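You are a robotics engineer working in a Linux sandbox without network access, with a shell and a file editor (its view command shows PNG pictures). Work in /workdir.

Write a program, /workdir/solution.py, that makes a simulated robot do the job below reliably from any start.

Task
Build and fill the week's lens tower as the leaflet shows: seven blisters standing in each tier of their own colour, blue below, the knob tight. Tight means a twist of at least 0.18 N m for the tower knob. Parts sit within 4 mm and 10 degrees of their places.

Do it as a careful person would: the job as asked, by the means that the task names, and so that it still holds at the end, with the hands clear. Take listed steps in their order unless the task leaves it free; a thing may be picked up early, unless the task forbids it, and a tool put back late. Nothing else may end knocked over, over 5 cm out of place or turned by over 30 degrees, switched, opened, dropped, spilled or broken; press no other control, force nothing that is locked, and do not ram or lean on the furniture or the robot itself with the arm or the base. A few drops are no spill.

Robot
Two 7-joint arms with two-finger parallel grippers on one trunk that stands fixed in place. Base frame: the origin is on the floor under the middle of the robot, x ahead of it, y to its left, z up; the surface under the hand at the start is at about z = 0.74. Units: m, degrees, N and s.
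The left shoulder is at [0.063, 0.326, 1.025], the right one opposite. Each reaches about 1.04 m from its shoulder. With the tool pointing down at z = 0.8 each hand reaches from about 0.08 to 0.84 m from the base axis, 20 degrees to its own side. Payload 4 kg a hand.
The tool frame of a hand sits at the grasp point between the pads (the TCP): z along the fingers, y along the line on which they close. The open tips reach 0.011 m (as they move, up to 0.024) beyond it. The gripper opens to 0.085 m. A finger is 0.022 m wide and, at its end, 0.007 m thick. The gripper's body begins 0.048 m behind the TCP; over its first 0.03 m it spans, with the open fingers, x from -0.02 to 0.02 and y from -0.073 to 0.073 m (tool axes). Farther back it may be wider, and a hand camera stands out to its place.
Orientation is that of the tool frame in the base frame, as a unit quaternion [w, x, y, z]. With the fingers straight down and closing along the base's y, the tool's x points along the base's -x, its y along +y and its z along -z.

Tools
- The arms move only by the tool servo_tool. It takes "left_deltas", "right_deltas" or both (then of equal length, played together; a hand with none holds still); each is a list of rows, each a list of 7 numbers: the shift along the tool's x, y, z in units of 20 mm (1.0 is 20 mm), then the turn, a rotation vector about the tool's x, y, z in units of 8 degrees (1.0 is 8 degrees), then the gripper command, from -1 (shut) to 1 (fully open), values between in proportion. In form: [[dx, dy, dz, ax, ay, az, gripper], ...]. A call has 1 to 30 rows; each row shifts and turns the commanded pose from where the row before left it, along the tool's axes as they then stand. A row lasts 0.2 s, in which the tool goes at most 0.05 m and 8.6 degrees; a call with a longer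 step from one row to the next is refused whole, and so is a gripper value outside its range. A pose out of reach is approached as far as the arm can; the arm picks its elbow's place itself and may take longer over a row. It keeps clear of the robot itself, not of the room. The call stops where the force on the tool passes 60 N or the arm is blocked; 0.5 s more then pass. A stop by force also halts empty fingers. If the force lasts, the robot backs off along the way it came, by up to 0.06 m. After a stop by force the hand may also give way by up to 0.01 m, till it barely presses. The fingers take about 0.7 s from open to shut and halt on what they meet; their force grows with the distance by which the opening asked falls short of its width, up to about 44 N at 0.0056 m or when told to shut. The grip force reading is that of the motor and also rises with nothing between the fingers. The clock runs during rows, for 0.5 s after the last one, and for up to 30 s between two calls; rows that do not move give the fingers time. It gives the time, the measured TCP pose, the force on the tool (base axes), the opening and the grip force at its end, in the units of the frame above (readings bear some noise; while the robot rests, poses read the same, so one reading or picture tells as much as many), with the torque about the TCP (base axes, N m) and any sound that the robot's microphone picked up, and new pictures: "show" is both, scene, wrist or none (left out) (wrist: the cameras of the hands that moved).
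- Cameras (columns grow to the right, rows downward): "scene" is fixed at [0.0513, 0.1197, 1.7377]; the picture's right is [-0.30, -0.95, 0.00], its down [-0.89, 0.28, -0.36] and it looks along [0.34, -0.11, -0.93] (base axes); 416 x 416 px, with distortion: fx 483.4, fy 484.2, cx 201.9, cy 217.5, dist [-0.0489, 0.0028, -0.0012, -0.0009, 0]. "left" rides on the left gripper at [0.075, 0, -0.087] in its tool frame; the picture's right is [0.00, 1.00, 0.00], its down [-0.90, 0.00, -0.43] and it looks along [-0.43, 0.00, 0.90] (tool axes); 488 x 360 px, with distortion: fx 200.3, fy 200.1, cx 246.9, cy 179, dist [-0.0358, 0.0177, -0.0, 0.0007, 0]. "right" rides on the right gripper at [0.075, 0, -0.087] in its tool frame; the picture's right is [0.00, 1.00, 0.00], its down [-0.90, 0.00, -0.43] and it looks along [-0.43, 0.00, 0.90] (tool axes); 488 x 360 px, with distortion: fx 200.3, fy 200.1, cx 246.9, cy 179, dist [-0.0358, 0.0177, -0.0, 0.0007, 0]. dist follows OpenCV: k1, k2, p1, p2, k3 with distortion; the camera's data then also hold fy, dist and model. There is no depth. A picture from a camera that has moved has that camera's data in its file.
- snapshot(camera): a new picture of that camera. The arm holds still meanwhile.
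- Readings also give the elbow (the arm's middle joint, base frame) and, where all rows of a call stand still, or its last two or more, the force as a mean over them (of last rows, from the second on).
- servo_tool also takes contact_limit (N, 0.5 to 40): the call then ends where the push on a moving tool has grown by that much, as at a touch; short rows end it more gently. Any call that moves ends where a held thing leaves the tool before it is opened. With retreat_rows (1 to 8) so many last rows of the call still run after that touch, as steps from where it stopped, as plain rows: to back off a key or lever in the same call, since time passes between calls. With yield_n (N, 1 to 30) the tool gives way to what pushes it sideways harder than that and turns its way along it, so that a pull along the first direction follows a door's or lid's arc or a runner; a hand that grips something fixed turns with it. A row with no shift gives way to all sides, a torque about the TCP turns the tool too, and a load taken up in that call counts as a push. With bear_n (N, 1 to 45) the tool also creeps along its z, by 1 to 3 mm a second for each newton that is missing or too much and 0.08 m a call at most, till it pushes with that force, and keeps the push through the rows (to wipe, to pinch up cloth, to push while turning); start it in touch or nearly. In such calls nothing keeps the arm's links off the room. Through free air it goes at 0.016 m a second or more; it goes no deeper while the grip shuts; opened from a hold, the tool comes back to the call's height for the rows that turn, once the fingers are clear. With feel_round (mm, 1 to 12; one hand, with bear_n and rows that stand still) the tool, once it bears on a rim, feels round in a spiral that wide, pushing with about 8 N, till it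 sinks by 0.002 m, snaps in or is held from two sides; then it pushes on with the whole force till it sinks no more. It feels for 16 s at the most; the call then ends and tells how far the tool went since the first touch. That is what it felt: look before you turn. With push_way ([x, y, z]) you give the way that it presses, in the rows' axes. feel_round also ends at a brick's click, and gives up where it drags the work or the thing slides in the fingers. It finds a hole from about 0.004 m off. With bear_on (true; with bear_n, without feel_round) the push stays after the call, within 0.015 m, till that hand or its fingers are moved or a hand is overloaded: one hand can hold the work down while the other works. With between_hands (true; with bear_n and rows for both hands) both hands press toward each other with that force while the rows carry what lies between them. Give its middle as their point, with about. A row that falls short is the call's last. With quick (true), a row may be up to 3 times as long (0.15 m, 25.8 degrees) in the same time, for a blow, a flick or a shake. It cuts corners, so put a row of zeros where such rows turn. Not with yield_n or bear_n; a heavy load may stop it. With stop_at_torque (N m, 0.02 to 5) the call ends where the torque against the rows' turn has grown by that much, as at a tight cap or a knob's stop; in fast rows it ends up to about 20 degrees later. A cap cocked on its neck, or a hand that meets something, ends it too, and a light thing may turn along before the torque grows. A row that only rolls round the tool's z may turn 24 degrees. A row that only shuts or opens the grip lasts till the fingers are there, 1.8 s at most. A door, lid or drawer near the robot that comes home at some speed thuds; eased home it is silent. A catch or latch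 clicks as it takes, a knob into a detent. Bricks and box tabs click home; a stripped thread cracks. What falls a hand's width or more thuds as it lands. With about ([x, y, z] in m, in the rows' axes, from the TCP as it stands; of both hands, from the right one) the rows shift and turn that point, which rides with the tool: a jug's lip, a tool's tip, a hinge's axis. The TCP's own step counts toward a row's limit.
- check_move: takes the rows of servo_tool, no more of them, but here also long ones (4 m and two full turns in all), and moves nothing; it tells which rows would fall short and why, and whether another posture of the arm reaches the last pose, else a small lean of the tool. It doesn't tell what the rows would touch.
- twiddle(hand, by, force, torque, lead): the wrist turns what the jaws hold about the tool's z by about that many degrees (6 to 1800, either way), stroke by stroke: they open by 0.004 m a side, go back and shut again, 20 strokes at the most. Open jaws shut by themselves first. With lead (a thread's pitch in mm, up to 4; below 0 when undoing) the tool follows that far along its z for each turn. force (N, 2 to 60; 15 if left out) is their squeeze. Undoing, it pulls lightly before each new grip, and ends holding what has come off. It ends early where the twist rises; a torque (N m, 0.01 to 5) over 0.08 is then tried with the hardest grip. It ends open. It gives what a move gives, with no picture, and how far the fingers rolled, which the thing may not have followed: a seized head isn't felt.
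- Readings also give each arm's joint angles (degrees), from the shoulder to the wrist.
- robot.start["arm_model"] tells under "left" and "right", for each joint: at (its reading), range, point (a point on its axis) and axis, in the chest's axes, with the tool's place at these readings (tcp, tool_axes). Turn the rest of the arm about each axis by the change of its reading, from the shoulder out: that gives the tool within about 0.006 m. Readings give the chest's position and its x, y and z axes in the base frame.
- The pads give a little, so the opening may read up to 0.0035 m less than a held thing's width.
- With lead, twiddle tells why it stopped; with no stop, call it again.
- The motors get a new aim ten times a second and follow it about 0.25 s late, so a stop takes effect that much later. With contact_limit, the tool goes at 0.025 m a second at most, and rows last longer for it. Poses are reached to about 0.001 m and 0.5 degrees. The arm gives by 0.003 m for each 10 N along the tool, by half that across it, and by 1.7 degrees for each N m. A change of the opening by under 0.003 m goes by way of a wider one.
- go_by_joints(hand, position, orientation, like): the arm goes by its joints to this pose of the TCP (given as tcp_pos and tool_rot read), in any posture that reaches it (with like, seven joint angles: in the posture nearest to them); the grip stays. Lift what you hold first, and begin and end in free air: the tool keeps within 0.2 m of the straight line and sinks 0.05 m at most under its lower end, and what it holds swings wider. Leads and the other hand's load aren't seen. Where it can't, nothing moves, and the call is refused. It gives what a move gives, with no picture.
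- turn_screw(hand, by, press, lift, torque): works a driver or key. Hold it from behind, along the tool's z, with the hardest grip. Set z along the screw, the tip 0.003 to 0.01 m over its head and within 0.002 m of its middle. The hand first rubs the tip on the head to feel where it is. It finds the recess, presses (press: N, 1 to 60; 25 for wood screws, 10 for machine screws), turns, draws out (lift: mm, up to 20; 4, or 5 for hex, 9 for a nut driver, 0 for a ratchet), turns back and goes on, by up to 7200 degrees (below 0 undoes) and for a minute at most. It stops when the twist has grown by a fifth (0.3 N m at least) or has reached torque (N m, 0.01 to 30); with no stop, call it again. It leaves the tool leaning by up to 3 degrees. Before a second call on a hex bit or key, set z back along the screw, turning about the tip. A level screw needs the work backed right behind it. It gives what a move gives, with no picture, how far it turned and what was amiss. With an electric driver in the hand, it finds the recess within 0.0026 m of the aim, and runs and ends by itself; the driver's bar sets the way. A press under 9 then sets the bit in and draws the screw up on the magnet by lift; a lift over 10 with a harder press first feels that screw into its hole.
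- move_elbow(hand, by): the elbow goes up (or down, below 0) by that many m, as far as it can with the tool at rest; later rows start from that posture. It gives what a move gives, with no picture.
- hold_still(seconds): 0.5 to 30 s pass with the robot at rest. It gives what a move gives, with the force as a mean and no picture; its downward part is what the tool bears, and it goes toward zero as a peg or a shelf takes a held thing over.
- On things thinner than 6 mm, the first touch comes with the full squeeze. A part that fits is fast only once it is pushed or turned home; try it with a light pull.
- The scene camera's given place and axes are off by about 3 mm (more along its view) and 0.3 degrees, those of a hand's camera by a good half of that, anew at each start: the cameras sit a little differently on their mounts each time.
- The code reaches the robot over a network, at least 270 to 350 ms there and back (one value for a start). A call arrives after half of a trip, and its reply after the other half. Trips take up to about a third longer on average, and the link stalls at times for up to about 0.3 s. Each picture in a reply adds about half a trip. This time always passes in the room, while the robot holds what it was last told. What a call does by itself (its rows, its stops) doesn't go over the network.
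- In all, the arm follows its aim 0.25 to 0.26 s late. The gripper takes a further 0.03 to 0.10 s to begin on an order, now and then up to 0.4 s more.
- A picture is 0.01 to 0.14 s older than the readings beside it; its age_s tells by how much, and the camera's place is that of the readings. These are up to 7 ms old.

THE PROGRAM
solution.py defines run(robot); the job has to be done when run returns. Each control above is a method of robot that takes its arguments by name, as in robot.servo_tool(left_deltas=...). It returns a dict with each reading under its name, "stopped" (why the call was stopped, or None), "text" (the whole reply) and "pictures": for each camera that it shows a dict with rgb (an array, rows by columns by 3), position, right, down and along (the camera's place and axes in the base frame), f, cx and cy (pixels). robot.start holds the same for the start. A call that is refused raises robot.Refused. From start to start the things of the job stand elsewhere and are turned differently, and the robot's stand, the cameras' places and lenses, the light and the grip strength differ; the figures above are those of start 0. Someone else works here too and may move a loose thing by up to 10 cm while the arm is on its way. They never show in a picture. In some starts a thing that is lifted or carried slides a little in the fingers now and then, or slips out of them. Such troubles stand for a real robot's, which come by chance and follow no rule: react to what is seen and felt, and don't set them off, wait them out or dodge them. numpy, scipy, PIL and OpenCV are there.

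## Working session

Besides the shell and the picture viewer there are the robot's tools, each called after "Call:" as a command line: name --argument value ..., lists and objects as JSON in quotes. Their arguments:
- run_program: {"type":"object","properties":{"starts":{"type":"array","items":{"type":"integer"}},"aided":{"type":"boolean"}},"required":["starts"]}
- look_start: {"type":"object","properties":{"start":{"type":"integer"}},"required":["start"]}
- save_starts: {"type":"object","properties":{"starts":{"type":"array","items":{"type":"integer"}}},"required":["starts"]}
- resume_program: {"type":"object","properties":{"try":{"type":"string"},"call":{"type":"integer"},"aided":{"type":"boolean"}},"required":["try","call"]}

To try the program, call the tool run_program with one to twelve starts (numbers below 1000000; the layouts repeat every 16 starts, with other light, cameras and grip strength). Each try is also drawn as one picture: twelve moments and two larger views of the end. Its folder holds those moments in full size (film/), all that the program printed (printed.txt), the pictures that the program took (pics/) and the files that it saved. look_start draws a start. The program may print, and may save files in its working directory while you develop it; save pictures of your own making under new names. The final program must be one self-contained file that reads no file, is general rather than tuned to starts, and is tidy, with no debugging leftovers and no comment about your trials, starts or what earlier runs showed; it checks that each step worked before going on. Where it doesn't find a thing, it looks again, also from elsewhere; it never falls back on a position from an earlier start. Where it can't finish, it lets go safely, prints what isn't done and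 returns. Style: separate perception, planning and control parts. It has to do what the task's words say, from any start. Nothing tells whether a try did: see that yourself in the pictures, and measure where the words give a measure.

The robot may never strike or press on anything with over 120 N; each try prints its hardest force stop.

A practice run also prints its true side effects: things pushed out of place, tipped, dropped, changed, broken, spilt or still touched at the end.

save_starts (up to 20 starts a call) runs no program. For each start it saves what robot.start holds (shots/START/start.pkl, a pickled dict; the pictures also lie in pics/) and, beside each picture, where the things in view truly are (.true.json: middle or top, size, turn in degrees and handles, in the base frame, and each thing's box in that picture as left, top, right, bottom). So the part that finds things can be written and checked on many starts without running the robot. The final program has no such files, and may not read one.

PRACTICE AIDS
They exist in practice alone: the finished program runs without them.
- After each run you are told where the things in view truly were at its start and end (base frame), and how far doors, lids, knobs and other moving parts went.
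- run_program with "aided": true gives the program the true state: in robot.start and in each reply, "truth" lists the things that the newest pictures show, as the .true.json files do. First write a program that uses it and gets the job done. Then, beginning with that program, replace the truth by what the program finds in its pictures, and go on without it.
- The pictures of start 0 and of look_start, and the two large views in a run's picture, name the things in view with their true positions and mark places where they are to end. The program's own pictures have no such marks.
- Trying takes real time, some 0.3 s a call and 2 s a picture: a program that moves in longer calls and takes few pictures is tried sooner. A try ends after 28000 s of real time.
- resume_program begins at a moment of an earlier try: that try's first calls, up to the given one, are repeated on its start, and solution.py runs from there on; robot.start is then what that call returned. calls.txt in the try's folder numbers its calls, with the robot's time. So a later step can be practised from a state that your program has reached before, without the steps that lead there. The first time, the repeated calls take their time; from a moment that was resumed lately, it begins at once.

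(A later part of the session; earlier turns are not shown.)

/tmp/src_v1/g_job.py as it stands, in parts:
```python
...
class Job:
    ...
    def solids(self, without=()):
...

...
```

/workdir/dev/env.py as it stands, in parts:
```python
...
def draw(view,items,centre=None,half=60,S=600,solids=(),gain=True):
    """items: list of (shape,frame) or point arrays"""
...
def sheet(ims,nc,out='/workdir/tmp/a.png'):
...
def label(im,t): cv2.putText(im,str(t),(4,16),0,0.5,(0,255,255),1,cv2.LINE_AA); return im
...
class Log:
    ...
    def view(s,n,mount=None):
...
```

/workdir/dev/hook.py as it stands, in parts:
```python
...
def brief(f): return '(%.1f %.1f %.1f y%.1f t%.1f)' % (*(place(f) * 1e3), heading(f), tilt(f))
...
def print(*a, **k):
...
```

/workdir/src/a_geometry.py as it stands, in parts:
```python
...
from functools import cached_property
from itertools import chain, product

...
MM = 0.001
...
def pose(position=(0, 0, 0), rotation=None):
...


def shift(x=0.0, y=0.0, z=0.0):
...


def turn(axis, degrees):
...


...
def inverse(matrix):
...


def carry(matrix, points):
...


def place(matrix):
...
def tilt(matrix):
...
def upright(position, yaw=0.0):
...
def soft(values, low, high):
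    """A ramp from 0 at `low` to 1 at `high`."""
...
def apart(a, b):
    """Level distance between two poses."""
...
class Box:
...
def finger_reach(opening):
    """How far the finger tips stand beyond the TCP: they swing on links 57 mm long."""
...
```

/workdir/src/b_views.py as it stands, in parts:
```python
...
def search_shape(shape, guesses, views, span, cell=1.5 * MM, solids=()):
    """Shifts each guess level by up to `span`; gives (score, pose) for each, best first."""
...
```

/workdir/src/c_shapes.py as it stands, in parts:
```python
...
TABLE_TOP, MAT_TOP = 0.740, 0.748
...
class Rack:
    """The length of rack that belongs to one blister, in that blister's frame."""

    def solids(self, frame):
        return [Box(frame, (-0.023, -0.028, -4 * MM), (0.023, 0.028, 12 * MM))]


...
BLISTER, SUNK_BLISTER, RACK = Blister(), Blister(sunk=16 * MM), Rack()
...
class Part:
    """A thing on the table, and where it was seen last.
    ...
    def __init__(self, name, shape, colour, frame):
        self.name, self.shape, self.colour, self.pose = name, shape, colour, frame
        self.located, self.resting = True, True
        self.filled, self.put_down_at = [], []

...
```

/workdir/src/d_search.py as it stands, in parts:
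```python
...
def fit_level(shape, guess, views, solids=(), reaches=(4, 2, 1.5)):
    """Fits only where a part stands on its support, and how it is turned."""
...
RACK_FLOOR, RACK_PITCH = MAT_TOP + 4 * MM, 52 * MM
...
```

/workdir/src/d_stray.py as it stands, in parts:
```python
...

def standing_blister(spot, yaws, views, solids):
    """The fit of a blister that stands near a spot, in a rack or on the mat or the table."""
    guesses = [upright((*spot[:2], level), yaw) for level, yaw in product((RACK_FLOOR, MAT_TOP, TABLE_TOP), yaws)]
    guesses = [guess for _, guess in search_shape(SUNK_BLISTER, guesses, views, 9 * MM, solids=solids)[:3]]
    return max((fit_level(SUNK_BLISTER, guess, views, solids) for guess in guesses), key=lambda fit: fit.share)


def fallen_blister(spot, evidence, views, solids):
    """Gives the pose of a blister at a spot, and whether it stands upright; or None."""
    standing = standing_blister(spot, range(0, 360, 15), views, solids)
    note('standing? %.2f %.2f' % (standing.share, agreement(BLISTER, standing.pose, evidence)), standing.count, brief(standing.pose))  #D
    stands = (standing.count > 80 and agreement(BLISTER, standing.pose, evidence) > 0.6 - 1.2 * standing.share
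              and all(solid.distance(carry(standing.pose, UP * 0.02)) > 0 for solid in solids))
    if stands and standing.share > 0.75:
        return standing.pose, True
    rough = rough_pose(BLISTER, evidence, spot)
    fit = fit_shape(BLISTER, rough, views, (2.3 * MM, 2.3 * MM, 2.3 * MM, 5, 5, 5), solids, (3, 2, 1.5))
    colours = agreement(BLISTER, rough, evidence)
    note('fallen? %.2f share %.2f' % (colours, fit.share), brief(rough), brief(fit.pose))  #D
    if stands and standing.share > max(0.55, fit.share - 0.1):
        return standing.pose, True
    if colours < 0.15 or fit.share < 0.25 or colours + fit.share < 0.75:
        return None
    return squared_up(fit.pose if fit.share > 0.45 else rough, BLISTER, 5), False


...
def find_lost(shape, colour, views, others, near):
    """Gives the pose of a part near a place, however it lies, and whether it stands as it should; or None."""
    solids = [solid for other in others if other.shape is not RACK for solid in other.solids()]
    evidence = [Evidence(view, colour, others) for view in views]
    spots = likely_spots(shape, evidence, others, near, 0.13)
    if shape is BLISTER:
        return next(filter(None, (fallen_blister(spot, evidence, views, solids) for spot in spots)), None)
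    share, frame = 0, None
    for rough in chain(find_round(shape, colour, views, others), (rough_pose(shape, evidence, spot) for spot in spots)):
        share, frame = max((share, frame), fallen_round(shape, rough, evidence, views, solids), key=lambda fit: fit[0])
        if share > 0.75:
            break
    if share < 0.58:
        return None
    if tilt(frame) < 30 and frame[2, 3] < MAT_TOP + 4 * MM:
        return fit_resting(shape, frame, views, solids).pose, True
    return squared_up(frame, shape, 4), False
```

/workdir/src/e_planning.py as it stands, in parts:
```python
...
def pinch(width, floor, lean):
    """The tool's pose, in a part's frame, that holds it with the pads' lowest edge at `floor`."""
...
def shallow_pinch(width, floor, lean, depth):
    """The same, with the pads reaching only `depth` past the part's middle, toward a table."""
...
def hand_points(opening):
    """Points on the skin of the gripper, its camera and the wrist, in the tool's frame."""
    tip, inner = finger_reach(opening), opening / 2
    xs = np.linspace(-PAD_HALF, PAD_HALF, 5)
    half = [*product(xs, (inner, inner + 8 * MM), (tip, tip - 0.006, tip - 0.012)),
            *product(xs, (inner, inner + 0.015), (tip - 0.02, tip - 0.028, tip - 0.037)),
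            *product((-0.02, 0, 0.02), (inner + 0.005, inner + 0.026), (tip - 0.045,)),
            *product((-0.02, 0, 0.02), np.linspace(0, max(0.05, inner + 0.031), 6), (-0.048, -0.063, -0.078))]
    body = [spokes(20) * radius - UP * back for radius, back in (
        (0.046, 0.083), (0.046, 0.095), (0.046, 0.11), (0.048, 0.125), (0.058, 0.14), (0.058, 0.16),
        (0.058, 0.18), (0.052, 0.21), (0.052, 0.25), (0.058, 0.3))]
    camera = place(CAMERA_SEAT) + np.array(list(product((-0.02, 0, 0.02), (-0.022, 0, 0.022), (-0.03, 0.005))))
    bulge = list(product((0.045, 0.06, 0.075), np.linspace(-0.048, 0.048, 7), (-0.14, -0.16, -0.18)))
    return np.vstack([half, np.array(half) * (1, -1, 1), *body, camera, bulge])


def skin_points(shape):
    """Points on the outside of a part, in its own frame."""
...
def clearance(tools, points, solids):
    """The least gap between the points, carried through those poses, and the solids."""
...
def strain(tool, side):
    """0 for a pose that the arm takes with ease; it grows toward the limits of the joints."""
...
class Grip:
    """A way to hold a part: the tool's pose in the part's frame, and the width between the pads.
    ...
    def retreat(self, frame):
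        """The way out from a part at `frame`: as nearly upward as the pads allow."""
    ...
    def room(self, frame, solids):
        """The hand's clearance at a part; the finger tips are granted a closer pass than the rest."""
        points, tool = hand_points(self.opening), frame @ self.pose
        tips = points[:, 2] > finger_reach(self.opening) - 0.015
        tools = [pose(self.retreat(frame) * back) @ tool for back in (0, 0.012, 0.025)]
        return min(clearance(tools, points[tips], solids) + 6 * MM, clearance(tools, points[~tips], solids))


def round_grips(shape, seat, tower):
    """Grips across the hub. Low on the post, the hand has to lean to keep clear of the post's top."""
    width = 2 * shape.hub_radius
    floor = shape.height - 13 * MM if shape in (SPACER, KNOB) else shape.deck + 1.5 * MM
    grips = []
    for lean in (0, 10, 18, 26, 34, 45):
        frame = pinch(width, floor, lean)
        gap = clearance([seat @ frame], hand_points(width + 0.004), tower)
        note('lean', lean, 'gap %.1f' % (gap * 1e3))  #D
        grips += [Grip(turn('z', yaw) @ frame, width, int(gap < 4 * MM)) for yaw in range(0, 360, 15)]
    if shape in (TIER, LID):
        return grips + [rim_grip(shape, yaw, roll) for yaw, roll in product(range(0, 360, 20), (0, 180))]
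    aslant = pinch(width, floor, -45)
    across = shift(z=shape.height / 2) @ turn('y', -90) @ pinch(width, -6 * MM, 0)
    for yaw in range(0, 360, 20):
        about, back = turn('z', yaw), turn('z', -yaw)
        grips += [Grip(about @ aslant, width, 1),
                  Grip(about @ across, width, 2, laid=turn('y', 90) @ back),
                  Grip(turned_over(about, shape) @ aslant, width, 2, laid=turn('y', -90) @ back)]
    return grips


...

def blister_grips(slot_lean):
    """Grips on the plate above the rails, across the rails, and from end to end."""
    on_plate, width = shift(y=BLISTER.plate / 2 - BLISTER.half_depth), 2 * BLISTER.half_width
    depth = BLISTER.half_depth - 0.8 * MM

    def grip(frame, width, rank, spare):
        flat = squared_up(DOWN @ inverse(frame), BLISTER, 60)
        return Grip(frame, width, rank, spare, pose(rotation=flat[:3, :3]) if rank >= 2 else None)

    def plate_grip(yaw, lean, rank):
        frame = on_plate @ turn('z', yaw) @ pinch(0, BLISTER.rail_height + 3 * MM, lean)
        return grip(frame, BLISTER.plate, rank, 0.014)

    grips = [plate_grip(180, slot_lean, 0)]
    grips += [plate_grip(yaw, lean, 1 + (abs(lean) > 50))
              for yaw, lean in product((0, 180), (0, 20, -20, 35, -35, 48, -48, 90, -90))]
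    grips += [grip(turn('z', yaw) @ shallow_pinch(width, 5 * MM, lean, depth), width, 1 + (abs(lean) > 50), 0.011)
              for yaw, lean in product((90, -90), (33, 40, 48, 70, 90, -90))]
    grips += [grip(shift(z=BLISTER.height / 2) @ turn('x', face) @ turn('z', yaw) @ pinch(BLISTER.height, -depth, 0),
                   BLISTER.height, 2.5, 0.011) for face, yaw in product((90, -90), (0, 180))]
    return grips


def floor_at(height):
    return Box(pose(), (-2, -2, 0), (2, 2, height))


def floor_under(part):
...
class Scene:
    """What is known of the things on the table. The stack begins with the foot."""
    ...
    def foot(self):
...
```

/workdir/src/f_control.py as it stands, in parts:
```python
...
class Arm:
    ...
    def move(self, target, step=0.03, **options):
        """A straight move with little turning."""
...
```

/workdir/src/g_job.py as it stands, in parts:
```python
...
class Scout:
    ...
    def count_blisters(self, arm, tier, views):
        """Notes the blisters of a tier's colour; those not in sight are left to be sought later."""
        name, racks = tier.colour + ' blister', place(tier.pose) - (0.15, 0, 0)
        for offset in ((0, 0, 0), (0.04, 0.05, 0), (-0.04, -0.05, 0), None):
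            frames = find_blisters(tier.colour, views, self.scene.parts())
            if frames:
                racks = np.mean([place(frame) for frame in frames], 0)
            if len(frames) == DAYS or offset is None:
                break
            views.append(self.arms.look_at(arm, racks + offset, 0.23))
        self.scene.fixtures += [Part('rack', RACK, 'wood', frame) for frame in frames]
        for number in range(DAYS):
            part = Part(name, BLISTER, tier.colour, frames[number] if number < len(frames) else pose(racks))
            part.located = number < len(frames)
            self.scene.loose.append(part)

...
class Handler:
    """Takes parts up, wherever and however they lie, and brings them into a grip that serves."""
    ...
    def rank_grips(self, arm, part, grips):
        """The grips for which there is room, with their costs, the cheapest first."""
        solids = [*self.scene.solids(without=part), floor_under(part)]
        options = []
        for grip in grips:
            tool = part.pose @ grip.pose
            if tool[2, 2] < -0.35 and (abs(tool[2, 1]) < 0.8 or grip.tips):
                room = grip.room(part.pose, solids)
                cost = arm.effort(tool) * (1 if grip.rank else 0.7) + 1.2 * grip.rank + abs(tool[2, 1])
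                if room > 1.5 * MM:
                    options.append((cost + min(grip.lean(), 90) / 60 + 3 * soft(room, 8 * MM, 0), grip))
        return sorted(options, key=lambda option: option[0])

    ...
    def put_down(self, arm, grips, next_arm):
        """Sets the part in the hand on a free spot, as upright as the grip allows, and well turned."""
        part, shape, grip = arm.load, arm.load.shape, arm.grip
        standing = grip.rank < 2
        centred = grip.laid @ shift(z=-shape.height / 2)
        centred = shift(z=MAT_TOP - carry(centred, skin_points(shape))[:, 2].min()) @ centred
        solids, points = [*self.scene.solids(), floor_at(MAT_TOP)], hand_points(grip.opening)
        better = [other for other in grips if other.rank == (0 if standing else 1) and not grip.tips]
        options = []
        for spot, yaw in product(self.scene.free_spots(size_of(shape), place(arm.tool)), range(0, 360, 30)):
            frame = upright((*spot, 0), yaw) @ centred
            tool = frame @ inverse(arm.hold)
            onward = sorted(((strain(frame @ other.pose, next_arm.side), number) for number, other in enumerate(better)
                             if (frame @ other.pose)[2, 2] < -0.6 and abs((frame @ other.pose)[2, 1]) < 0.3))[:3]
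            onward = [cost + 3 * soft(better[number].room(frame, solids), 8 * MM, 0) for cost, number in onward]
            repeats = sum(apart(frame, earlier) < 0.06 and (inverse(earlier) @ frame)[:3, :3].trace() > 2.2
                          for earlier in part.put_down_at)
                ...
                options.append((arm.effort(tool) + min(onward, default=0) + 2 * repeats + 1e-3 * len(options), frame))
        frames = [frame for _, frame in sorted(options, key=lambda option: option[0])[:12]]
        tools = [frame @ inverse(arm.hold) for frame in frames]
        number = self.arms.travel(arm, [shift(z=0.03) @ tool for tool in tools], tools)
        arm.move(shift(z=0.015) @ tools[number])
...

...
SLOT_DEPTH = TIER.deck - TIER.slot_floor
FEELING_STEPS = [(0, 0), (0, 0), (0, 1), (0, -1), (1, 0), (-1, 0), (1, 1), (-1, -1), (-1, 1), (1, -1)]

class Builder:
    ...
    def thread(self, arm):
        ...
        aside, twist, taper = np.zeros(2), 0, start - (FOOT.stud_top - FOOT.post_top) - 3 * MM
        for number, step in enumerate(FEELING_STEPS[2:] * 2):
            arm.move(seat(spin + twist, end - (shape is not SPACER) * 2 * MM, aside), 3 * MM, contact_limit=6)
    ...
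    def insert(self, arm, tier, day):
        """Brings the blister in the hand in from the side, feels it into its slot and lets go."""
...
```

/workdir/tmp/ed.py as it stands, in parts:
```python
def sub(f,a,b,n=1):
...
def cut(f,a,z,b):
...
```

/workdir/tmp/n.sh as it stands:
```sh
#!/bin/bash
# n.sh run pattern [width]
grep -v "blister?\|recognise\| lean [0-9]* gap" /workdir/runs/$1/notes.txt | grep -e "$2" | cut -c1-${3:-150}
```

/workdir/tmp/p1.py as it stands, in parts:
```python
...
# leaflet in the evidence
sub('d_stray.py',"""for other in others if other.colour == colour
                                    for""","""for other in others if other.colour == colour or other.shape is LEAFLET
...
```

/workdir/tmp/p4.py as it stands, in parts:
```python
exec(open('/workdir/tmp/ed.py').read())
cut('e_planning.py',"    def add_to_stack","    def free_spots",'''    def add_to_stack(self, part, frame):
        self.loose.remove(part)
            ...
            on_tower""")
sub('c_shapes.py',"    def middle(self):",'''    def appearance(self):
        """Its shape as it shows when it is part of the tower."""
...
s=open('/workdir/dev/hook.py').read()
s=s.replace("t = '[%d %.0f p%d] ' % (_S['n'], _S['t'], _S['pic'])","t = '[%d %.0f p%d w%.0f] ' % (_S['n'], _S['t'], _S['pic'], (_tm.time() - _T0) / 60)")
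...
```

```bash
cd /workdir; cat dev/cases.py | head -80; cat dev/regress.py; cat tmp/q3.py; cat tmp/ed.py; ls; ls -d */ | head -30
```

```text
# collects the searches of earlier runs with the true place of the lost part
import re,glob,pickle,os,numpy as np
C=[]
for d in sorted(glob.glob('/workdir/runs/0*')):
    if int(os.path.basename(d)[:3])<16 or not os.path.exists(d+'/notes.txt') or not os.path.exists(d+'/log.pkl'): continue
    T=[]
    for l in open(d+'/notes.txt'):
        m=re.match(r'\[(\d+) \d+ p(\d+).*TRUE lies \[(.*?)\] yaw (\S+) tilt (\S+)',l)
        if m: T.append((np.array(m[3].split(),float)/1e3,m[4],m[5]))
        m=re.match(r'\[(\d+) \d+ p(\d+).*\] find again (.*?) \[(.*?)\] (\d) (.*)',l)
        if m:
            C.append(dict(run=os.path.basename(d),call=int(m[1]),pic=int(m[2]),name=m[3],spot=np.array(m[4].split(),float)/1e3,n=int(m[5]),res=m[6],truth=T)); T=[]
pickle.dump(C,open('/workdir/tmp/cases.pkl','wb'))
print(len(C))
for i,c in enumerate(C):
    near=[t for t in c['truth'] if np.hypot(*(t[0]-c['spot'])[:2])<0.13]
    if near and c['res']=='None': print(i,c['run'],c['pic'],c['name'],np.round(c['spot']*1e3),[(np.round(t[0]*1e3),t[2]) for t in near])
import os; os.environ['OMP_NUM_THREADS']=os.environ['OPENBLAS_NUM_THREADS']='1'
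import sys,time; sys.path.insert(0,'/workdir/dev')
import env; from env import *
from multiprocessing import Pool
cv2.setNumThreads(1)
C=pickle.load(open('/workdir/tmp/cases.pkl','rb'))
def kind(c):
    nm=c['name'].split(); shape={'blister':BLISTER,'tier':TIER,'spacer':SPACER,'lid':LID,'knob':KNOB}[nm[-1]]
    return shape,(nm[0] if len(nm)>1 else 'dark' if shape is KNOB else 'white')
def chosen():
    G={}; out=[]; neg=[]
    for i,c in enumerate(C):
        if c['n']<2 or int(c['run'][:3])<23: continue
        near=[t for t in c['truth'] if np.hypot(*(t[0]-c['spot'])[:2])<0.11]
        if near:
            k=(c['run'],tuple(np.round(near[0][0]*100)))
            G[k]=G.get(k,0)+1
            if G[k]<=1+(c['res']=='None'): out.append(i)
        elif c['res']!='None' or i%25==0: neg.append(i)
    return out,neg
_L={}
def views(c):
    if c['run'] not in _L: _L.clear(); _L[c['run']]=Log(c['run'])
    return [_L[c['run']].view(n) for n in range(c['pic']-c['n']+1,c['pic']+1)]
def one(i):
    c=C[i]; V=views(c); shape,col=kind(c); N=[]
    env.note=lambda *a:N.append(' '.join(map(str,a)))
    t0=time.time(); r=find_lost(shape,col,V,V[-1].parts,c['spot']); dt=time.time()-t0
    T=sorted(c['truth'],key=lambda t:np.linalg.norm(t[0]-(c['spot'] if r is None else carry(r[0],UP*shape.height/2))))
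    near=[t for t in T if np.hypot(*(t[0]-c['spot'])[:2])<0.11]
    if r is None: st='MISS' if near else 'ok-none'; e=''
    else:
        err=np.linalg.norm(T[0][0]-carry(r[0],UP*shape.height/2))*1e3 if T else 999
        dt_=abs(tilt(r[0])-float(T[0][2])) if T and T[0][2]!='None' else 0
        if shape is SPACER: dt_=min(dt_,abs(180-dt_))
        st='ok?' if not T and c['res']!='None' and np.linalg.norm(np.array(c['res'][3:].split()[:3],float)-place(r[0])*1e3)<4 else 'ok' if err<4.5 and dt_<14 else 'OFF' if err<25 else 'FALSE'; e='err %.1f dtilt %.0f %s %s'%(err,dt_,brief(r[0]),r[1])
    return i,st,'%s %s p%d %s %s %s %.0fs'%(c['run'],c['name'],c['pic'],np.round(c['spot']*1e3),[(np.round(t[0]*1e3),t[1],t[2]) for t in T[:1]],e,dt),N
if __name__=='__main__':
    ids=[int(a) for a in sys.argv[1:] if a.isdigit()]; verbose=bool(ids)
    if not ids:
        a,b=chosen(); ids=sorted(a+b)
        for w in sys.argv[1:]: ids=[i for i in ids if w in C[i]['name']+C[i]['run']]
    from collections import Counter; n=Counter()
    with Pool(2) as p:
        for i,st,t,N in p.imap(one,ids,4):
            n[st]+=1
            if verbose or st[:2]!='ok': print(i,st,t.replace('array','')); [print('      ',x) for x in N if verbose]
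    print(n)
import sys; sys.path.insert(0,'/workdir/dev')
from env import *
ims=[]
for a in sys.argv[1:]:
    r,n=a.split(':'); L=Log(r); ims.append(label(full(L.view(int(n))),a))
sheet(ims,2)
def sub(f,a,b,n=1):
    p='/workdir/src/'+f; s=open(p).read()
    assert s.count(a)>=1 and (n is None or s.count(a)==n),(f,s.count(a),a[:60])
    open(p,'w').write(s.replace(a,b))
def cut(f,a,z,b):
    p='/workdir/src/'+f; s=open(p).read()
    assert s.count(a)==1,(f,s.count(a),a[:60]); i=s.index(a); j=s.index(z,i+1) if z else len(s)
    open(p,'w').write(s[:i]+b+s[j:])
dev
pics
runs
shots
solution.py
src
start0
tmp
dev/
pics/
runs/
shots/
src/
start0/
tmp/
```

```bash
cd /workdir; tmp/n.sh 027_start117 "PRINT\|find again\|TRUE lies" | tail -22; sed -n 1,185p src/a_geometry.py | grep -n "def \|class " 
```

```text
[581 1117 p110 w31]    TRUE lies [467. -94. 762.] yaw 40.0 tilt 90 err [-0.2 -0.2  0.4]
[581 1117 p110 w31] find again purple blister [467.  -93.7 763. ] 3 ('(468.0 -117.1 762.4 y93.0 t90.0)', False)
[581 1117 p110 w31] PRINT there is no room to grip the purple blister
[595 1152 p114 w32]    TRUE lies [467. -94. 762.] yaw 40.0 tilt 90 err [-0.1 -0.3  0.4]
[595 1152 p114 w32] find again purple blister [466.8 -94.2 763. ] 3 ('(468.2 -117.3 762.4 y93.2 t90.0)', False)
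[595 1152 p114 w32] PRINT there is no room to grip the purple blister
[609 1185 p118 w33]    TRUE lies [467. -94. 762.] yaw 40.0 tilt 90 err [-0.2  0.2  0.6]
[609 1185 p118 w33] find again purple blister [466.9 -94.3 763. ] 3 ('(468.1 -116.8 762.6 y93.0 t90.0)', False)
[609 1185 p118 w33] PRINT there is no room to grip the purple blister
[623 1220 p122 w34]    TRUE lies [467. -94. 762.] yaw 40.0 tilt 90 err [-0.  -0.3  0.2]
[623 1220 p122 w34] find again purple blister [466.8 -93.8 763. ] 3 ('(468.2 -117.2 762.2 y93.0 t90.0)', False)
[623 1220 p122 w34] PRINT there is no room to grip the purple blister
[637 1255 p126 w35]    TRUE lies [467. -94. 762.] yaw 40.0 tilt 90 err [-0.3 -0.2  0.3]
[637 1255 p126 w35] find again purple blister [467.  -94.3 763. ] 3 ('(467.9 -117.1 762.3 y93.0 t90.0)', False)
[637 1255 p126 w35] PRINT there is no room to grip the purple blister
[651 1288 p130 w36]    TRUE lies [467. -94. 762.] yaw 40.0 tilt 90 err [-0.3 -0.1  0.3]
[651 1288 p130 w36] find again purple blister [466.7 -94.2 763. ] 3 ('(468.0 -117.1 762.3 y93.2 t90.0)', False)
[651 1288 p130 w36] PRINT there is no room to grip the purple blister
[665 1325 p134 w37]    TRUE lies [467. -94. 762.] yaw 40.0 tilt 90 err [-0.2 -0.1  0.6]
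[665 1325 p134 w37] find again purple blister [466.7 -94.1 763. ] 3 ('(468.0 -117.1 762.6 y92.8 t90.0)', False)
[665 1325 p134 w37] PRINT there is no room to grip the purple blister
[666 1333 p134 w37] PRINT Stopped: 1 purple blisters are not in the tier. Not done: the purple blisters, the second spacer, the lid, the knob.
24:def pose(position=(0, 0, 0), rotation=None):
32:def shift(x=0.0, y=0.0, z=0.0):
36:def turn(axis, degrees):
40:def nudge(step):
45:def nudges(steps):
52:def step_of(matrix):
57:def inverse(matrix):
61:def carry(matrix, points):
65:def place(matrix):
69:def heading(matrix):
74:def tilt(matrix):
78:def upright(position, yaw=0.0):
82:def wrap(degrees, period=360.0):
86:def unit(vectors):
91:def soft(values, low, high):
96:def apart(a, b):
101:def spokes(count):
107:class Box:
108:    def __init__(self, frame, low, high):
111:    def corners(self):
114:    def skin(self, spacing):
125:    def distance(self, points):
130:    def hides(self, eye, points):
139:class Cylinder:
140:    def __init__(self, frame, radius, low, high):
143:    def corners(self):
146:    def skin(self, spacing):
161:    def distance(self, points):
167:    def hides(self, eye, points):
181:def finger_reach(opening):
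```

```bash
cd /workdir; tmp/n.sh 027_start118 "PRINT\|find again\|TRUE lies\|touched\|grip blue\|grip purple\|DROP" 170 | sed -n 1,200p | grep -n "touched" | head -3;  tmp/n.sh 027_start118 "PRINT\|find again\|TRUE lies\|touched\|grip blue\|grip purple\|DROP\|refit" 170 | awk '/touched/{c++} c<4' | tail -30
```

```text
35:[483 927 p84 w25] touched [ 3.5  1.7 10. ] [0.  0.2 0.3]
38:[497 959 p87 w25] touched [ 1.6  0.8 13.8] [-0.8  0.1  0.7]
41:[512 990 p91 w26] touched [-0.4 -0.2  7.9] [0.5 0.1 1. ]
[281 557 p52 w14] grip blue blister left rank 0 w 2 lean 8 (526.4 200.4 804.1 y-149.4 t172.0)
[303 591 p55 w15] refit blister share 1.00 [ 0.1 -0.   0. ] (375.3 269.8 752.0 y0.5 t0.0)
[303 591 p55 w15] grip blue blister left rank 0 w 2 lean 8 (377.2 267.1 808.1 y-179.5 t172.0)
[307 597 p55 w15] DROP blue blister row 5
[309 603 p55 w15] PRINT the blue blister slipped out of the left hand
[322 623 p59 w16]    TRUE lies [375. 270. 775.] yaw 0.0 tilt 0 err [-0.2  0.7  0. ]
[322 623 p59 w16] find again blue blister [444.4 194.3 763. ] 3 ('(374.8 270.7 752.0 y0.1 t0.0)', True)
[325 635 p60 w16] refit blister share 0.90 [ 0.  -0.2  0. ] (374.9 270.5 752.0 y0.3 t0.0)
[325 635 p60 w16] grip blue blister left rank 0 w 2 lean 8 (376.7 267.7 808.1 y-179.7 t172.0)
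[354 676 p63 w17] refit blister share 1.00 [0.  0.1 0. ] (375.3 322.0 752.0 y0.6 t0.0)
[354 676 p63 w17] grip blue blister left rank 0 w 2 lean 8 (377.2 319.2 808.1 y-179.4 t172.0)
[410 780 p73 w21] grip purple tier right rank 0 w 34 lean 0 (495.8 -118.1 792.7 y-64.4 t180.0)
[436 833 p77 w22] refit blister share 0.98 [ 1.3 -0.8 -0. ] (296.5 -90.9 752.0 y-179.5 t0.0)
[436 833 p77 w22] grip purple blister right rank 0 w 2 lean 0 (296.5 -88.1 806.8 y0.5 t180.0)
[459 875 p80 w23] refit blister share 1.00 [ 0.3 -0.6  0. ] (296.2 -142.8 752.0 y-179.4 t0.0)
[459 875 p80 w23] grip purple blister right rank 0 w 2 lean 0 (296.1 -140.0 806.8 y0.6 t180.0)
[466 884 p80 w24] DROP purple blister row 8
[466 888 p80 w24] PRINT the purple blister slipped out of the right hand
[479 912 p84 w24] find again purple blister [ 346.4 -114.6  763. ] 3 ('(344.2 -116.2 748.9 y116.9 t7.6)', False)
[481 922 p84 w25] grip purple blister right rank 1 w 2 lean 35 (349.8 -104.6 804.8 y-63.1 t144.7)
[483 927 p84 w25] touched [ 3.5  1.7 10. ] [0.  0.2 0.3]
[493 944 p87 w25] find again purple blister [ 347. -115.  763.] 3 ('(344.4 -116.0 749.9 y116.9 t7.7)', False)
[495 955 p87 w25] grip purple blister right rank 1 w 2 lean 20 (352.0 -108.1 806.2 y116.9 t159.7)
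[497 959 p87 w25] touched [ 1.6  0.8 13.8] [-0.8  0.1  0.7]
[507 976 p90 w26] find again purple blister [ 347.3 -115.   763. ] 3 ('(350.1 -114.1 748.0 y116.2 t0.0)', True)
[510 986 p91 w26] refit blister share 0.54 [-0.7  0.9 -0. ] (349.4 -113.2 748.0 y117.9 t0.0)
[510 986 p91 w26] grip purple blister right rank 1 w 2 lean 35 (348.0 -104.6 804.7 y-62.1 t145.0)
[512 990 p91 w26] touched [-0.4 -0.2  7.9] [0.5 0.1 1. ]
[522 1008 p94 w27] find again purple blister [ 349.4 -113.2  763. ] 3 ('(343.9 -115.7 749.9 y116.8 t7.9)', False)
[524 1017 p94 w27] grip purple blister right rank 1 w 2 lean 20 (351.9 -108.1 806.1 y116.8 t160.0)
```

```bash
cd /workdir; cat > tmp/t1.py <<'E'
import sys; sys.path.insert(0,'/workdir/dev')
from env import *
L=Log('027_start118'); ims=[]
for n in (82,83,84,91):
    v=L.view(n); fr=upright((0.3442,-0.1162,0.7489),116.9)
    ims.append(label(draw(v,[np.zeros((1,3))+[0.345,-0.115,0.77]],centre=(0.345,-0.115,0.77),half=70,S=480),n))
L=Log('027_start117')
for n in (108,110):
    v=L.view(n)
    ims.append(label(draw(v,[np.zeros((1,3))+[0.467,-0.094,0.762]],centre=(0.467,-0.094,0.762),half=90,S=480),n))
sheet(ims,3)
for p in L.view(110).parts: print(p.name,brief(p.pose))
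E
python tmp/t1.py
```

```text
lid (341.4 -19.2 748.0 y0.0 t0.0)
spacer (508.9 279.6 748.0 y-0.0 t0.0)
knob (302.8 -306.2 748.0 y0.0 t0.0)
leaflet (705.7 37.9 744.0 y-16.7 t0.0)
rack (425.5 -115.4 752.0 y-179.9 t0.0)
rack (425.5 -166.9 752.0 y178.0 t0.0)
rack (425.6 -219.0 752.0 y178.9 t0.0)
rack (425.8 -270.9 752.0 y-179.7 t0.0)
rack (345.8 -141.6 752.0 y178.7 t0.0)
rack (345.2 -193.0 752.0 y179.2 t0.0)
rack (345.2 -245.1 752.0 y179.5 t0.0)
rack (343.8 140.6 752.0 y1.7 t0.0)
rack (344.6 193.1 752.0 y-1.5 t0.0)
rack (344.8 245.1 752.0 y-2.9 t0.0)
rack (424.2 114.7 752.0 y1.4 t0.0)
rack (424.3 167.0 752.0 y-0.3 t0.0)
rack (424.8 219.1 752.0 y-1.6 t0.0)
rack (424.9 271.6 752.0 y-1.9 t0.0)
foot (520.1 0.5 748.0 y-25.5 t0.0)
blue tier (520.1 0.5 764.0 y-26.2 t0.0)
spacer (520.1 0.5 798.2 y-25.5 t0.0)
purple tier (520.1 0.5 824.2 y-24.8 t0.0)
blister (556.1 -17.2 768.0 y-26.2 t0.0)
blister (528.7 -38.7 768.0 y-77.6 t0.0)
blister (494.8 -30.7 768.0 y-129.1 t0.0)
blister (479.9 0.8 768.0 y179.5 t0.0)
blister (495.3 32.1 768.0 y128.1 t0.0)
blister (529.3 39.5 768.0 y76.7 t0.0)
blister (556.4 17.6 768.0 y25.2 t0.0)
blister (556.5 -16.4 828.2 y-24.8 t0.0)
blister (529.6 -38.5 828.2 y-76.2 t0.0)
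blister (495.5 -31.3 828.2 y-127.7 t0.0)
blister (479.9 -0.2 828.2 y-179.1 t0.0)
blister (494.5 31.5 828.2 y129.5 t0.0)
blister (528.4 39.8 828.2 y78.1 t0.0)
```

View /workdir/tmp/a.png

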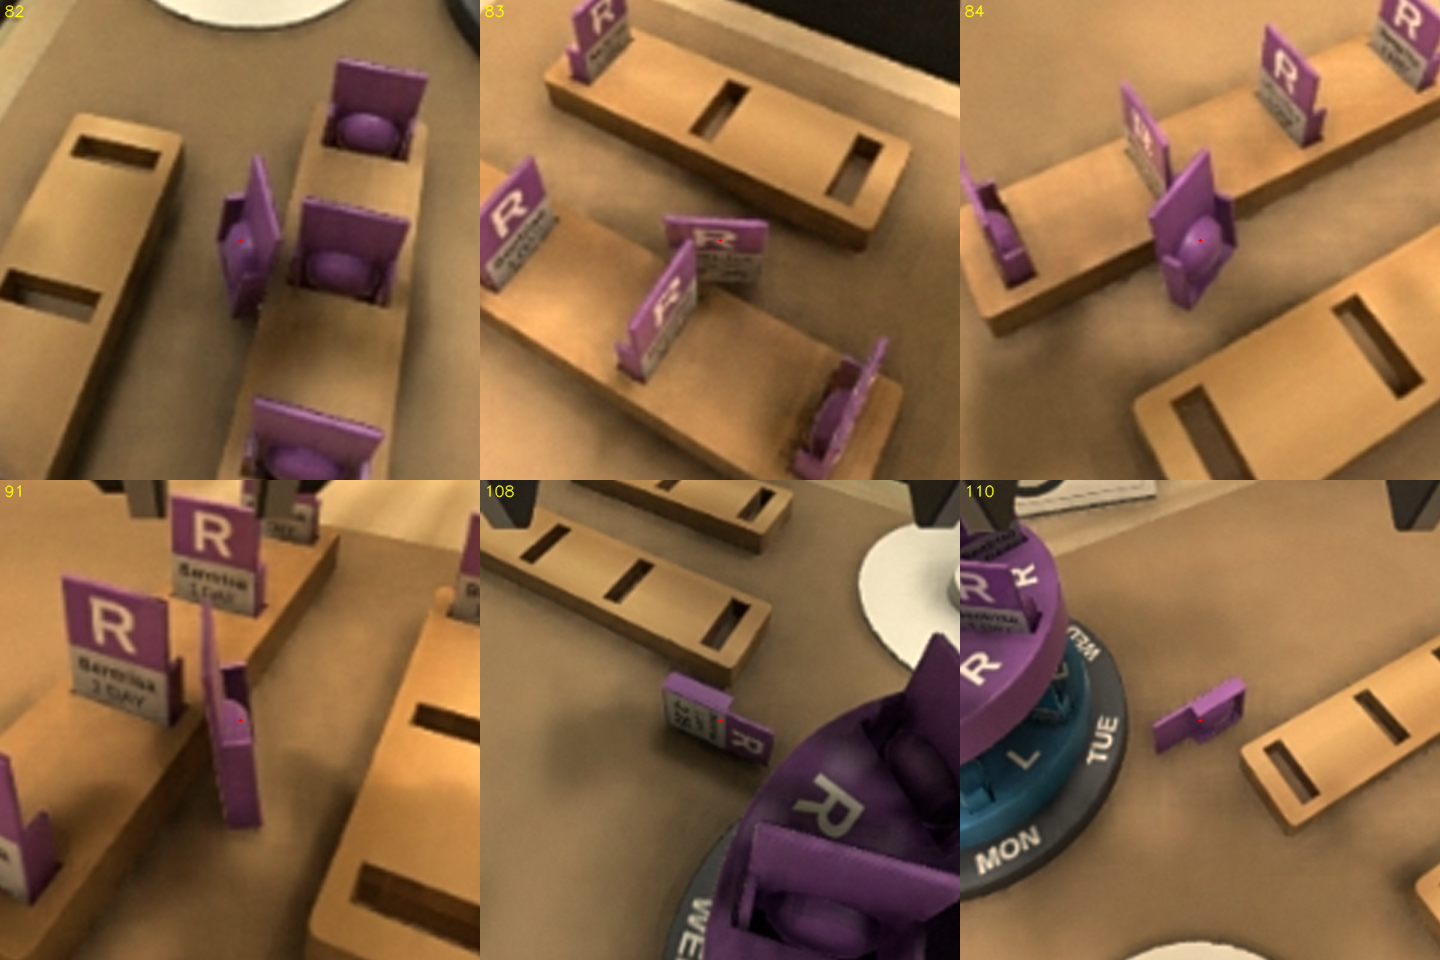

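```bash
cd /workdir; sed -n 264,276p src/g_job.py; cp -r src tmp/src_027; cat > tmp/mc.py <<'E'
import os; os.environ['OMP_NUM_THREADS']=os.environ['OPENBLAS_NUM_THREADS']='1'
import sys,time; sys.path.insert(0,'/workdir/dev')
import env; from env import *
env.note=lambda *a:None
from multiprocessing import Pool
class A:
    def __init__(s,side): s.side=side
    def effort(s,t): return strain(t,s.side)
def scene_of(run,n):
    P=Log(run).view(n).parts; sc=Scene(); sc.fixtures=P; return sc
SC=[scene_of('027_start117',110),scene_of('027_start118',84)]
G=blister_grips(0)
def one(i):
    r=np.random.default_rng(i); sc=SC[i%2]; S=sc.solids(); foot=[p for p in sc.fixtures if p.name=='foot'][0].pose
    kind=(i//2)%4
    rest=[turn('x',90),turn('x',-90),turn('y',90),turn('y',-90)][kind]
    while True:
        xy=foot[:2,3]+r.uniform([-0.2,-0.2],[0.06,0.06])
        f=upright((*xy,0),r.uniform(0,360))@rest@shift(z=-0.023)
        pts=carry(f,skin_points(BLISTER)); f=shift(z=MAT_TOP-pts[:,2].min())@f
        if clearance([f],skin_points(BLISTER),S)>0.0005: break
    part=Part('b',BLISTER,'purple',f); h=Handler(None,sc,None); t0=time.time()
    o=sorted([c for s in (1,-1) for c in [(c,g.rank) for c,g in h.rank_grips(A(s),part,G)]])
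    return kind,(xy-foot[:2,3])*1e3,o[0] if o else None,time.time()-t0,i
if __name__=='__main__':
    with Pool(2) as p: R=p.map(one,range(400))
    print(len(G),'grips; time',np.mean([r[3] for r in R]))
    for k in range(4):
        Q=[r for r in R if r[0]==k]; print(k,'none',sum(r[2] is None for r in Q),'cost>8',sum(r[2] is not None and r[2][0]>8 for r in Q),'of',len(Q), 'rank1',sum(r[2] is not None and r[2][1]==1 for r in Q))
    print([(r[4],r[0],np.round(r[1]).tolist()) for r in R if r[2] is None][:40])
E
python tmp/mc.py
```

```text
    def refit(self, part, views):
        if part.shape is BLISTER:
            return refit_blister(part.pose, views[-1])
        found = recognise_at(part.shape, place(part.pose), views, self.scene.solids(without=part))
        return found[1].pose if found and min(found[1].shares) > 0.45 else None

    def back_off(self, arm, part, out):
        arm.move(pose(out * 0.05) @ arm.tool)
        part.located = False
        return False

    def lift(self, arm):
        """Raises the part in the hand over the racks, and off the post if it is on it."""
35 grips; time 0.33172729730606076
0 none 5 cost>8 0 of 100 rank1 44
1 none 4 cost>8 0 of 100 rank1 51
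2 none 20 cost>8 0 of 100 rank1 42
3 none 33 cost>8 0 of 100 rank1 36
[(3, 1, [-49.0, -176.0]), (6, 3, [-103.0, 57.0]), (7, 3, [-134.0, -84.0]), (14, 3, [16.0, -106.0]), (15, 3, [-13.0, -110.0]), (39, 3, [-145.0, -140.0]), (60, 2, [49.0, -77.0]), (61, 2, [-16.0, -87.0]), (62, 3, [-86.0, -36.0]), (63, 3, [-153.0, -103.0]), (70, 3, [-101.0, -12.0]), (78, 3, [-91.0, 38.0]), (87, 3, [-60.0, -69.0]), (98, 1, [27.0, -90.0]), (103, 3, [-86.0, 50.0]), (109, 2, [-114.0, -44.0]), (110, 3, [-84.0, -64.0]), (111, 3, [-179.0, -92.0]), (116, 2, [47.0, -68.0]), (134, 3, [52.0, -69.0]), (143, 3, [-93.0, 54.0]), (149, 2, [-73.0, 58.0]), (151, 3, [-21.0, -77.0]), (156, 2, [7.0, -101.0]), (164, 2, [-2.0, -85.0]), (165, 2, [-80.0, -50.0]), (167, 3, [-133.0, -77.0]), (172, 2, [-90.0, -54.0]), (181, 2, [-93.0, -62.0]), (191, 3, [-96.0, -46.0]), (192, 0, [-95.0, 15.0]), (198, 3, [-150.0, -95.0]), (204, 2, [-1.0, -89.0]), (222, 3, [-102.0, -17.0]), (223, 3, [31.0, -93.0]), (229, 2, [-19.0, -109.0]), (230, 3, [58.0, -96.0]), (231, 3, [-94.0, -57.0]), (239, 3, [-93.0, 32.0]), (242, 1, [15.0, -98.0])]
```

```bash
cd /workdir; cat > tmp/t2.py <<'E'
import sys; sys.path.insert(0,'/workdir/dev')
from env import *
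L=Log('027_start117'); ims=[]
for n in (108,110):
    v=L.view(n); R=[p for p in v.parts if p.name=='rack'][0]
    g=np.array([(x,y,0.012) for x in np.arange(-30,31,5)*MM for y in np.arange(-30,31,5)*MM])
    box=np.array([(x,y,0.012) for x in (-0.02,0.02) for y in np.arange(-20,21,2)*MM]+[(x,y,0.012) for y in (-0.02,0.02) for x in np.arange(-20,21,2)*MM])
    ims.append(label(draw(v,[carry(R.pose,g),carry(R.pose,box)],half=45,S=700),n))
sheet(ims,2)
E
python tmp/t2.py; grep -h "closed" runs/027*/notes.txt | awk '{print $6}' | sort -n | awk '{printf "%d ", $1+0.5}' | tr ' ' '\n' | uniq -c | tr '\n' ';'
```

```text
      2 0;    144 2;     85 3;      1 5;     27 28;      2 29;     13 30;     22 31;     14 32;     26 33;      4 34;      3 46;      1 47;
```

View /workdir/tmp/a.png

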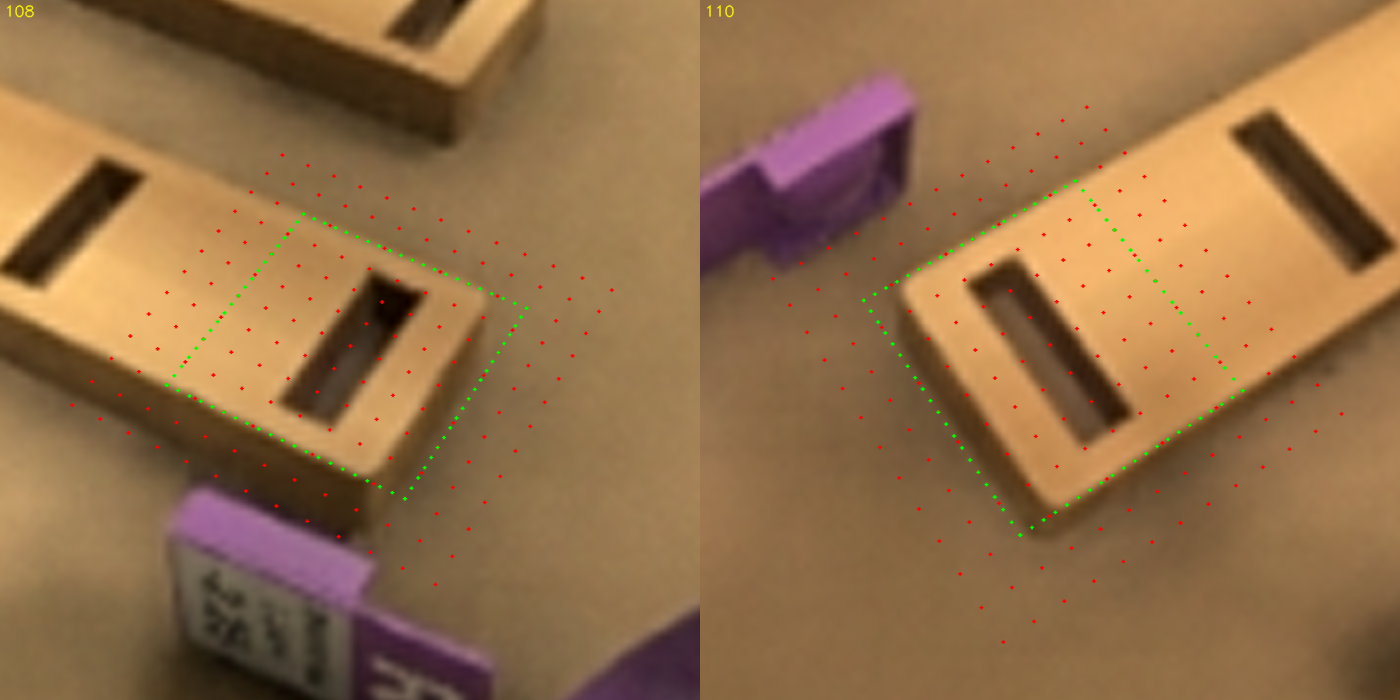

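```bash
cd /workdir; head -22 src/a_geometry.py; cat > tmp/e1.py <<'E'
import sys; sys.path.insert(0,'/workdir/tmp')
from ed import *
sub('a_geometry.py','from itertools import chain, product','from itertools import chain, combinations, product')
sub('c_shapes.py','''    """The length of rack that belongs to one blister, in that blister's frame."""

    def solids(self, frame):
        return [Box(frame, (-0.023, -0.028, -4 * MM), (0.023, 0.028, 12 * MM))]''','''    """A short length of a rack; its origin is as high as the floor of the pockets."""

    def solids(self, frame):
        return [Box(frame, (-0.021, -0.0155, -4 * MM), (0.021, 0.0155, 12 * MM))]''')
sub('c_shapes.py','self.filled, self.put_down_at = [], []','self.filled, self.put_down_at, self.missed_grips = [], [], []')
sub('g_job.py','''        self.scene.fixtures += [Part('rack', RACK, 'wood', frame) for frame in frames]
''','''        links = [pose((place(a) + place(b)) / 2, a[:3, :3]) for a, b in combinations(frames, 2)
                 if apart(a, b) < 1.2 * RACK_PITCH]
        self.scene.fixtures += [Part('rack', RACK, 'wood', frame) for frame in frames + links]
''')
# levels
cut('d_stray.py','def standing_blister(','def fallen_blister(','''def standing_blister(spot, views, solids, racks):
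    """The fit of a blister that stands near a spot, in a rack or on the mat or the table."""
    to_rack = min([apart(rack.pose, pose(spot)) for rack in racks], default=0.016)
    levels = [RACK_FLOOR] * bool(to_rack < 0.02) + [MAT_TOP, TABLE_TOP] * bool(to_rack > 0.012)
    guesses = [upright((*spot[:2], level), yaw) for level, yaw in product(levels, range(0, 360, 15))]
    guesses = [guess for _, guess in search_shape(SUNK_BLISTER, guesses, views, 9 * MM, solids=solids)[:3]]
    return max((fit_level(SUNK_BLISTER, guess, views, solids) for guess in guesses), key=lambda fit: fit.share)


''')
sub('d_stray.py','def fallen_blister(spot, evidence, views, solids):','def fallen_blister(spot, evidence, views, solids, racks):')
sub('d_stray.py','standing_blister(spot, range(0, 360, 15), views, solids)','standing_blister(spot, views, solids, racks)')
sub('d_stray.py','''        return next(filter(None, (fallen_blister(spot, evidence, views, solids) for spot in spots)), None)
''','''        racks = [other for other in others if other.shape is RACK]
        return next(filter(None, (fallen_blister(spot, evidence, views, solids, racks) for spot in spots)), None)
''')
# grips
cut('e_planning.py','''        """The hand's clearance at a part; the''','def round_grips','''        """The hand's clearance at a part. The finger tips need half as much, and may touch down at the end."""
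        points, tool = hand_points(self.opening), frame @ self.pose
        tips = points[:, 2] > finger_reach(self.opening) - 0.015
        tools = [pose(self.retreat(frame) * back) @ tool for back in (0, 0.004, 0.012, 0.025)]
        return min(2 * clearance(tools[1:], points[tips], solids), clearance(tools, points[~tips], solids))


''')
sub('e_planning.py','product(xs, (inner, inner + 8 * MM), (tip, tip - 0.006, tip - 0.012))','product(xs, inner + np.array([0, 4, 8]) * MM, (tip, tip - 0.006, tip - 0.012))')
cut('e_planning.py','def blister_grips(','def floor_at','''def blister_grips(slot_lean):
    """Grips on the plate above the rails and across the rails; for one that lies, on any two faces."""
    on_plate, width = shift(y=BLISTER.plate / 2 - BLISTER.half_depth), 2 * BLISTER.half_width
    depth = BLISTER.half_depth - 0.8 * MM

    def plate_grip(yaw, lean, rank):
        frame = on_plate @ turn('z', yaw) @ pinch(0, BLISTER.rail_height + 3 * MM, lean)
        laid = turn('z', yaw) @ turn('y', lean) @ turn('z', -yaw)
        return Grip(frame, BLISTER.plate, rank, 0.014, laid if rank == 2 else None)

    grips = [plate_grip(180, slot_lean, 0)]
    grips += [plate_grip(yaw, lean, 1 + (abs(lean) > 50))
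              for yaw, lean in product((0, 180), (0, 20, -20, 35, -35, 48, -48, 90, -90))]
    grips += [Grip(turn('z', yaw) @ shallow_pinch(width, 5 * MM, lean, depth), width, 1, 0.011)
              for yaw, lean in product((90, -90), (33, 40, 48))]
    middle, low = BLISTER.height / 2, BLISTER.rail_height / 2
    for axis, yaw, span, along, floor, rank in (('x', 90, width, low, -depth, 2),
                                                ('y', 0, 2 * BLISTER.half_depth, low, -2 * MM, 2.2),
                                                ('x', 0, BLISTER.height, middle, -depth, 2.5),
                                                ('y', 90, BLISTER.height, middle, -2 * MM, 2.5)):
        for tipped, about, lean in product((90, -90), (0, 180), (0, 22, -22, 45, -45)):
            frame = shift(z=along) @ turn(axis, tipped) @ turn('z', yaw + about) @ pinch(span, floor, lean)
            grips.append(Grip(frame, span, rank + abs(lean) / 100, 0.011, turn(axis, -tipped)))
    return grips


''')
sub('g_job.py','''                cost = arm.effort(tool) * (1 if grip.rank else 0.7) + 1.2 * grip.rank + abs(tool[2, 1])
''','''                cost = arm.effort(tool) * (1 if grip.rank else 0.7) + 1.2 * grip.rank + abs(tool[2, 1])
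                cost += sum(soft(np.abs(missed - tool)[:3, :3].max(), 0.8, 0) * (apart(missed, tool) < 0.02)
                            for missed in part.missed_grips[1:])
''')
sub('g_job.py','''        arm.move(pose(out * 0.05) @ arm.tool)
        part.located = False
''','''        part.missed_grips.append(arm.tool)
        arm.move(pose(out * 0.05) @ arm.tool)
        part.located = False
''')
sub('g_job.py','''        frames = [frame for _, frame in sorted(options, key=lambda option: option[0])[:12]]
''','''        frames = []
        for _, frame in sorted(options, key=lambda option: option[0]):
            frames += [frame] * (sum(apart(frame @ inverse(centred), other @ inverse(centred)) < MM for other in frames) < 4)
''')
sub('g_job.py','FEELING_STEPS = [(0, 0), (0, 0), (0, 1), (0, -1), (1, 0), (-1, 0), (1, 1), (-1, -1), (-1, 1), (1, -1)]','''FEELING_STEPS = [(0, 0), (0, 0), (0, 1), (0, -1), (1, 0), (-1, 0), (1, 1), (-1, -1), (-1, 1), (1, -1),
                 (0, 2), (0, -2), (2, 0), (-2, 0)]''')
sub('g_job.py','enumerate(FEELING_STEPS[2:] * 2)','enumerate(FEELING_STEPS[2:] + FEELING_STEPS[2:10])')
E
python tmp/e1.py; cat > tmp/t3.py <<'E'
import sys; sys.path.insert(0,'/workdir/dev')
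from env import *
for g in blister_grips(0):
    t=g.laid@g.pose
    if g.rank>=2 and (180-tilt(t)>46 or abs(t[2,1])>0.01): print('BAD',g.rank,g.width,tilt(t))
print(len(blister_grips(0)))
E
python tmp/t3.py; sed -i 's/sc.fixtures=P; return sc/R=[p.pose for p in P if p.name=="rack"]; P+=[Part("rack",RACK,"wood",pose((place(a)+place(b))\/2,a[:3,:3])) for a,b in combinations(R,2) if apart(a,b)<0.06]; sc.fixtures=P; return sc/' tmp/mc.py; python tmp/mc.py
```

```text
"""Builds and fills the week's lens tower with two arms and their hand cameras.

The file has five parts: geometry, perception, planning, control and the job itself.
Lengths are in metres and angles in degrees. A pose is a 4 x 4 matrix in the base frame;
the pose of a part has its origin in the middle of the part's underside, with z up.
"""
from functools import cached_property
from itertools import chain, product

import cv2
import numpy as np
from scipy import ndimage
from scipy.spatial.transform import Rotation

MM = 0.001

# ======================================================================================
# Geometry
# ======================================================================================

UP = np.array([0.0, 0.0, 1.0])

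105
105 grips; time 2.18645418047905
0 none 0 cost>8 0 of 100 rank1 43
1 none 1 cost>8 0 of 100 rank1 51
2 none 0 cost>8 0 of 100 rank1 39
3 none 0 cost>8 0 of 100 rank1 31
[(98, 1, [-136.0, -97.0])]
```

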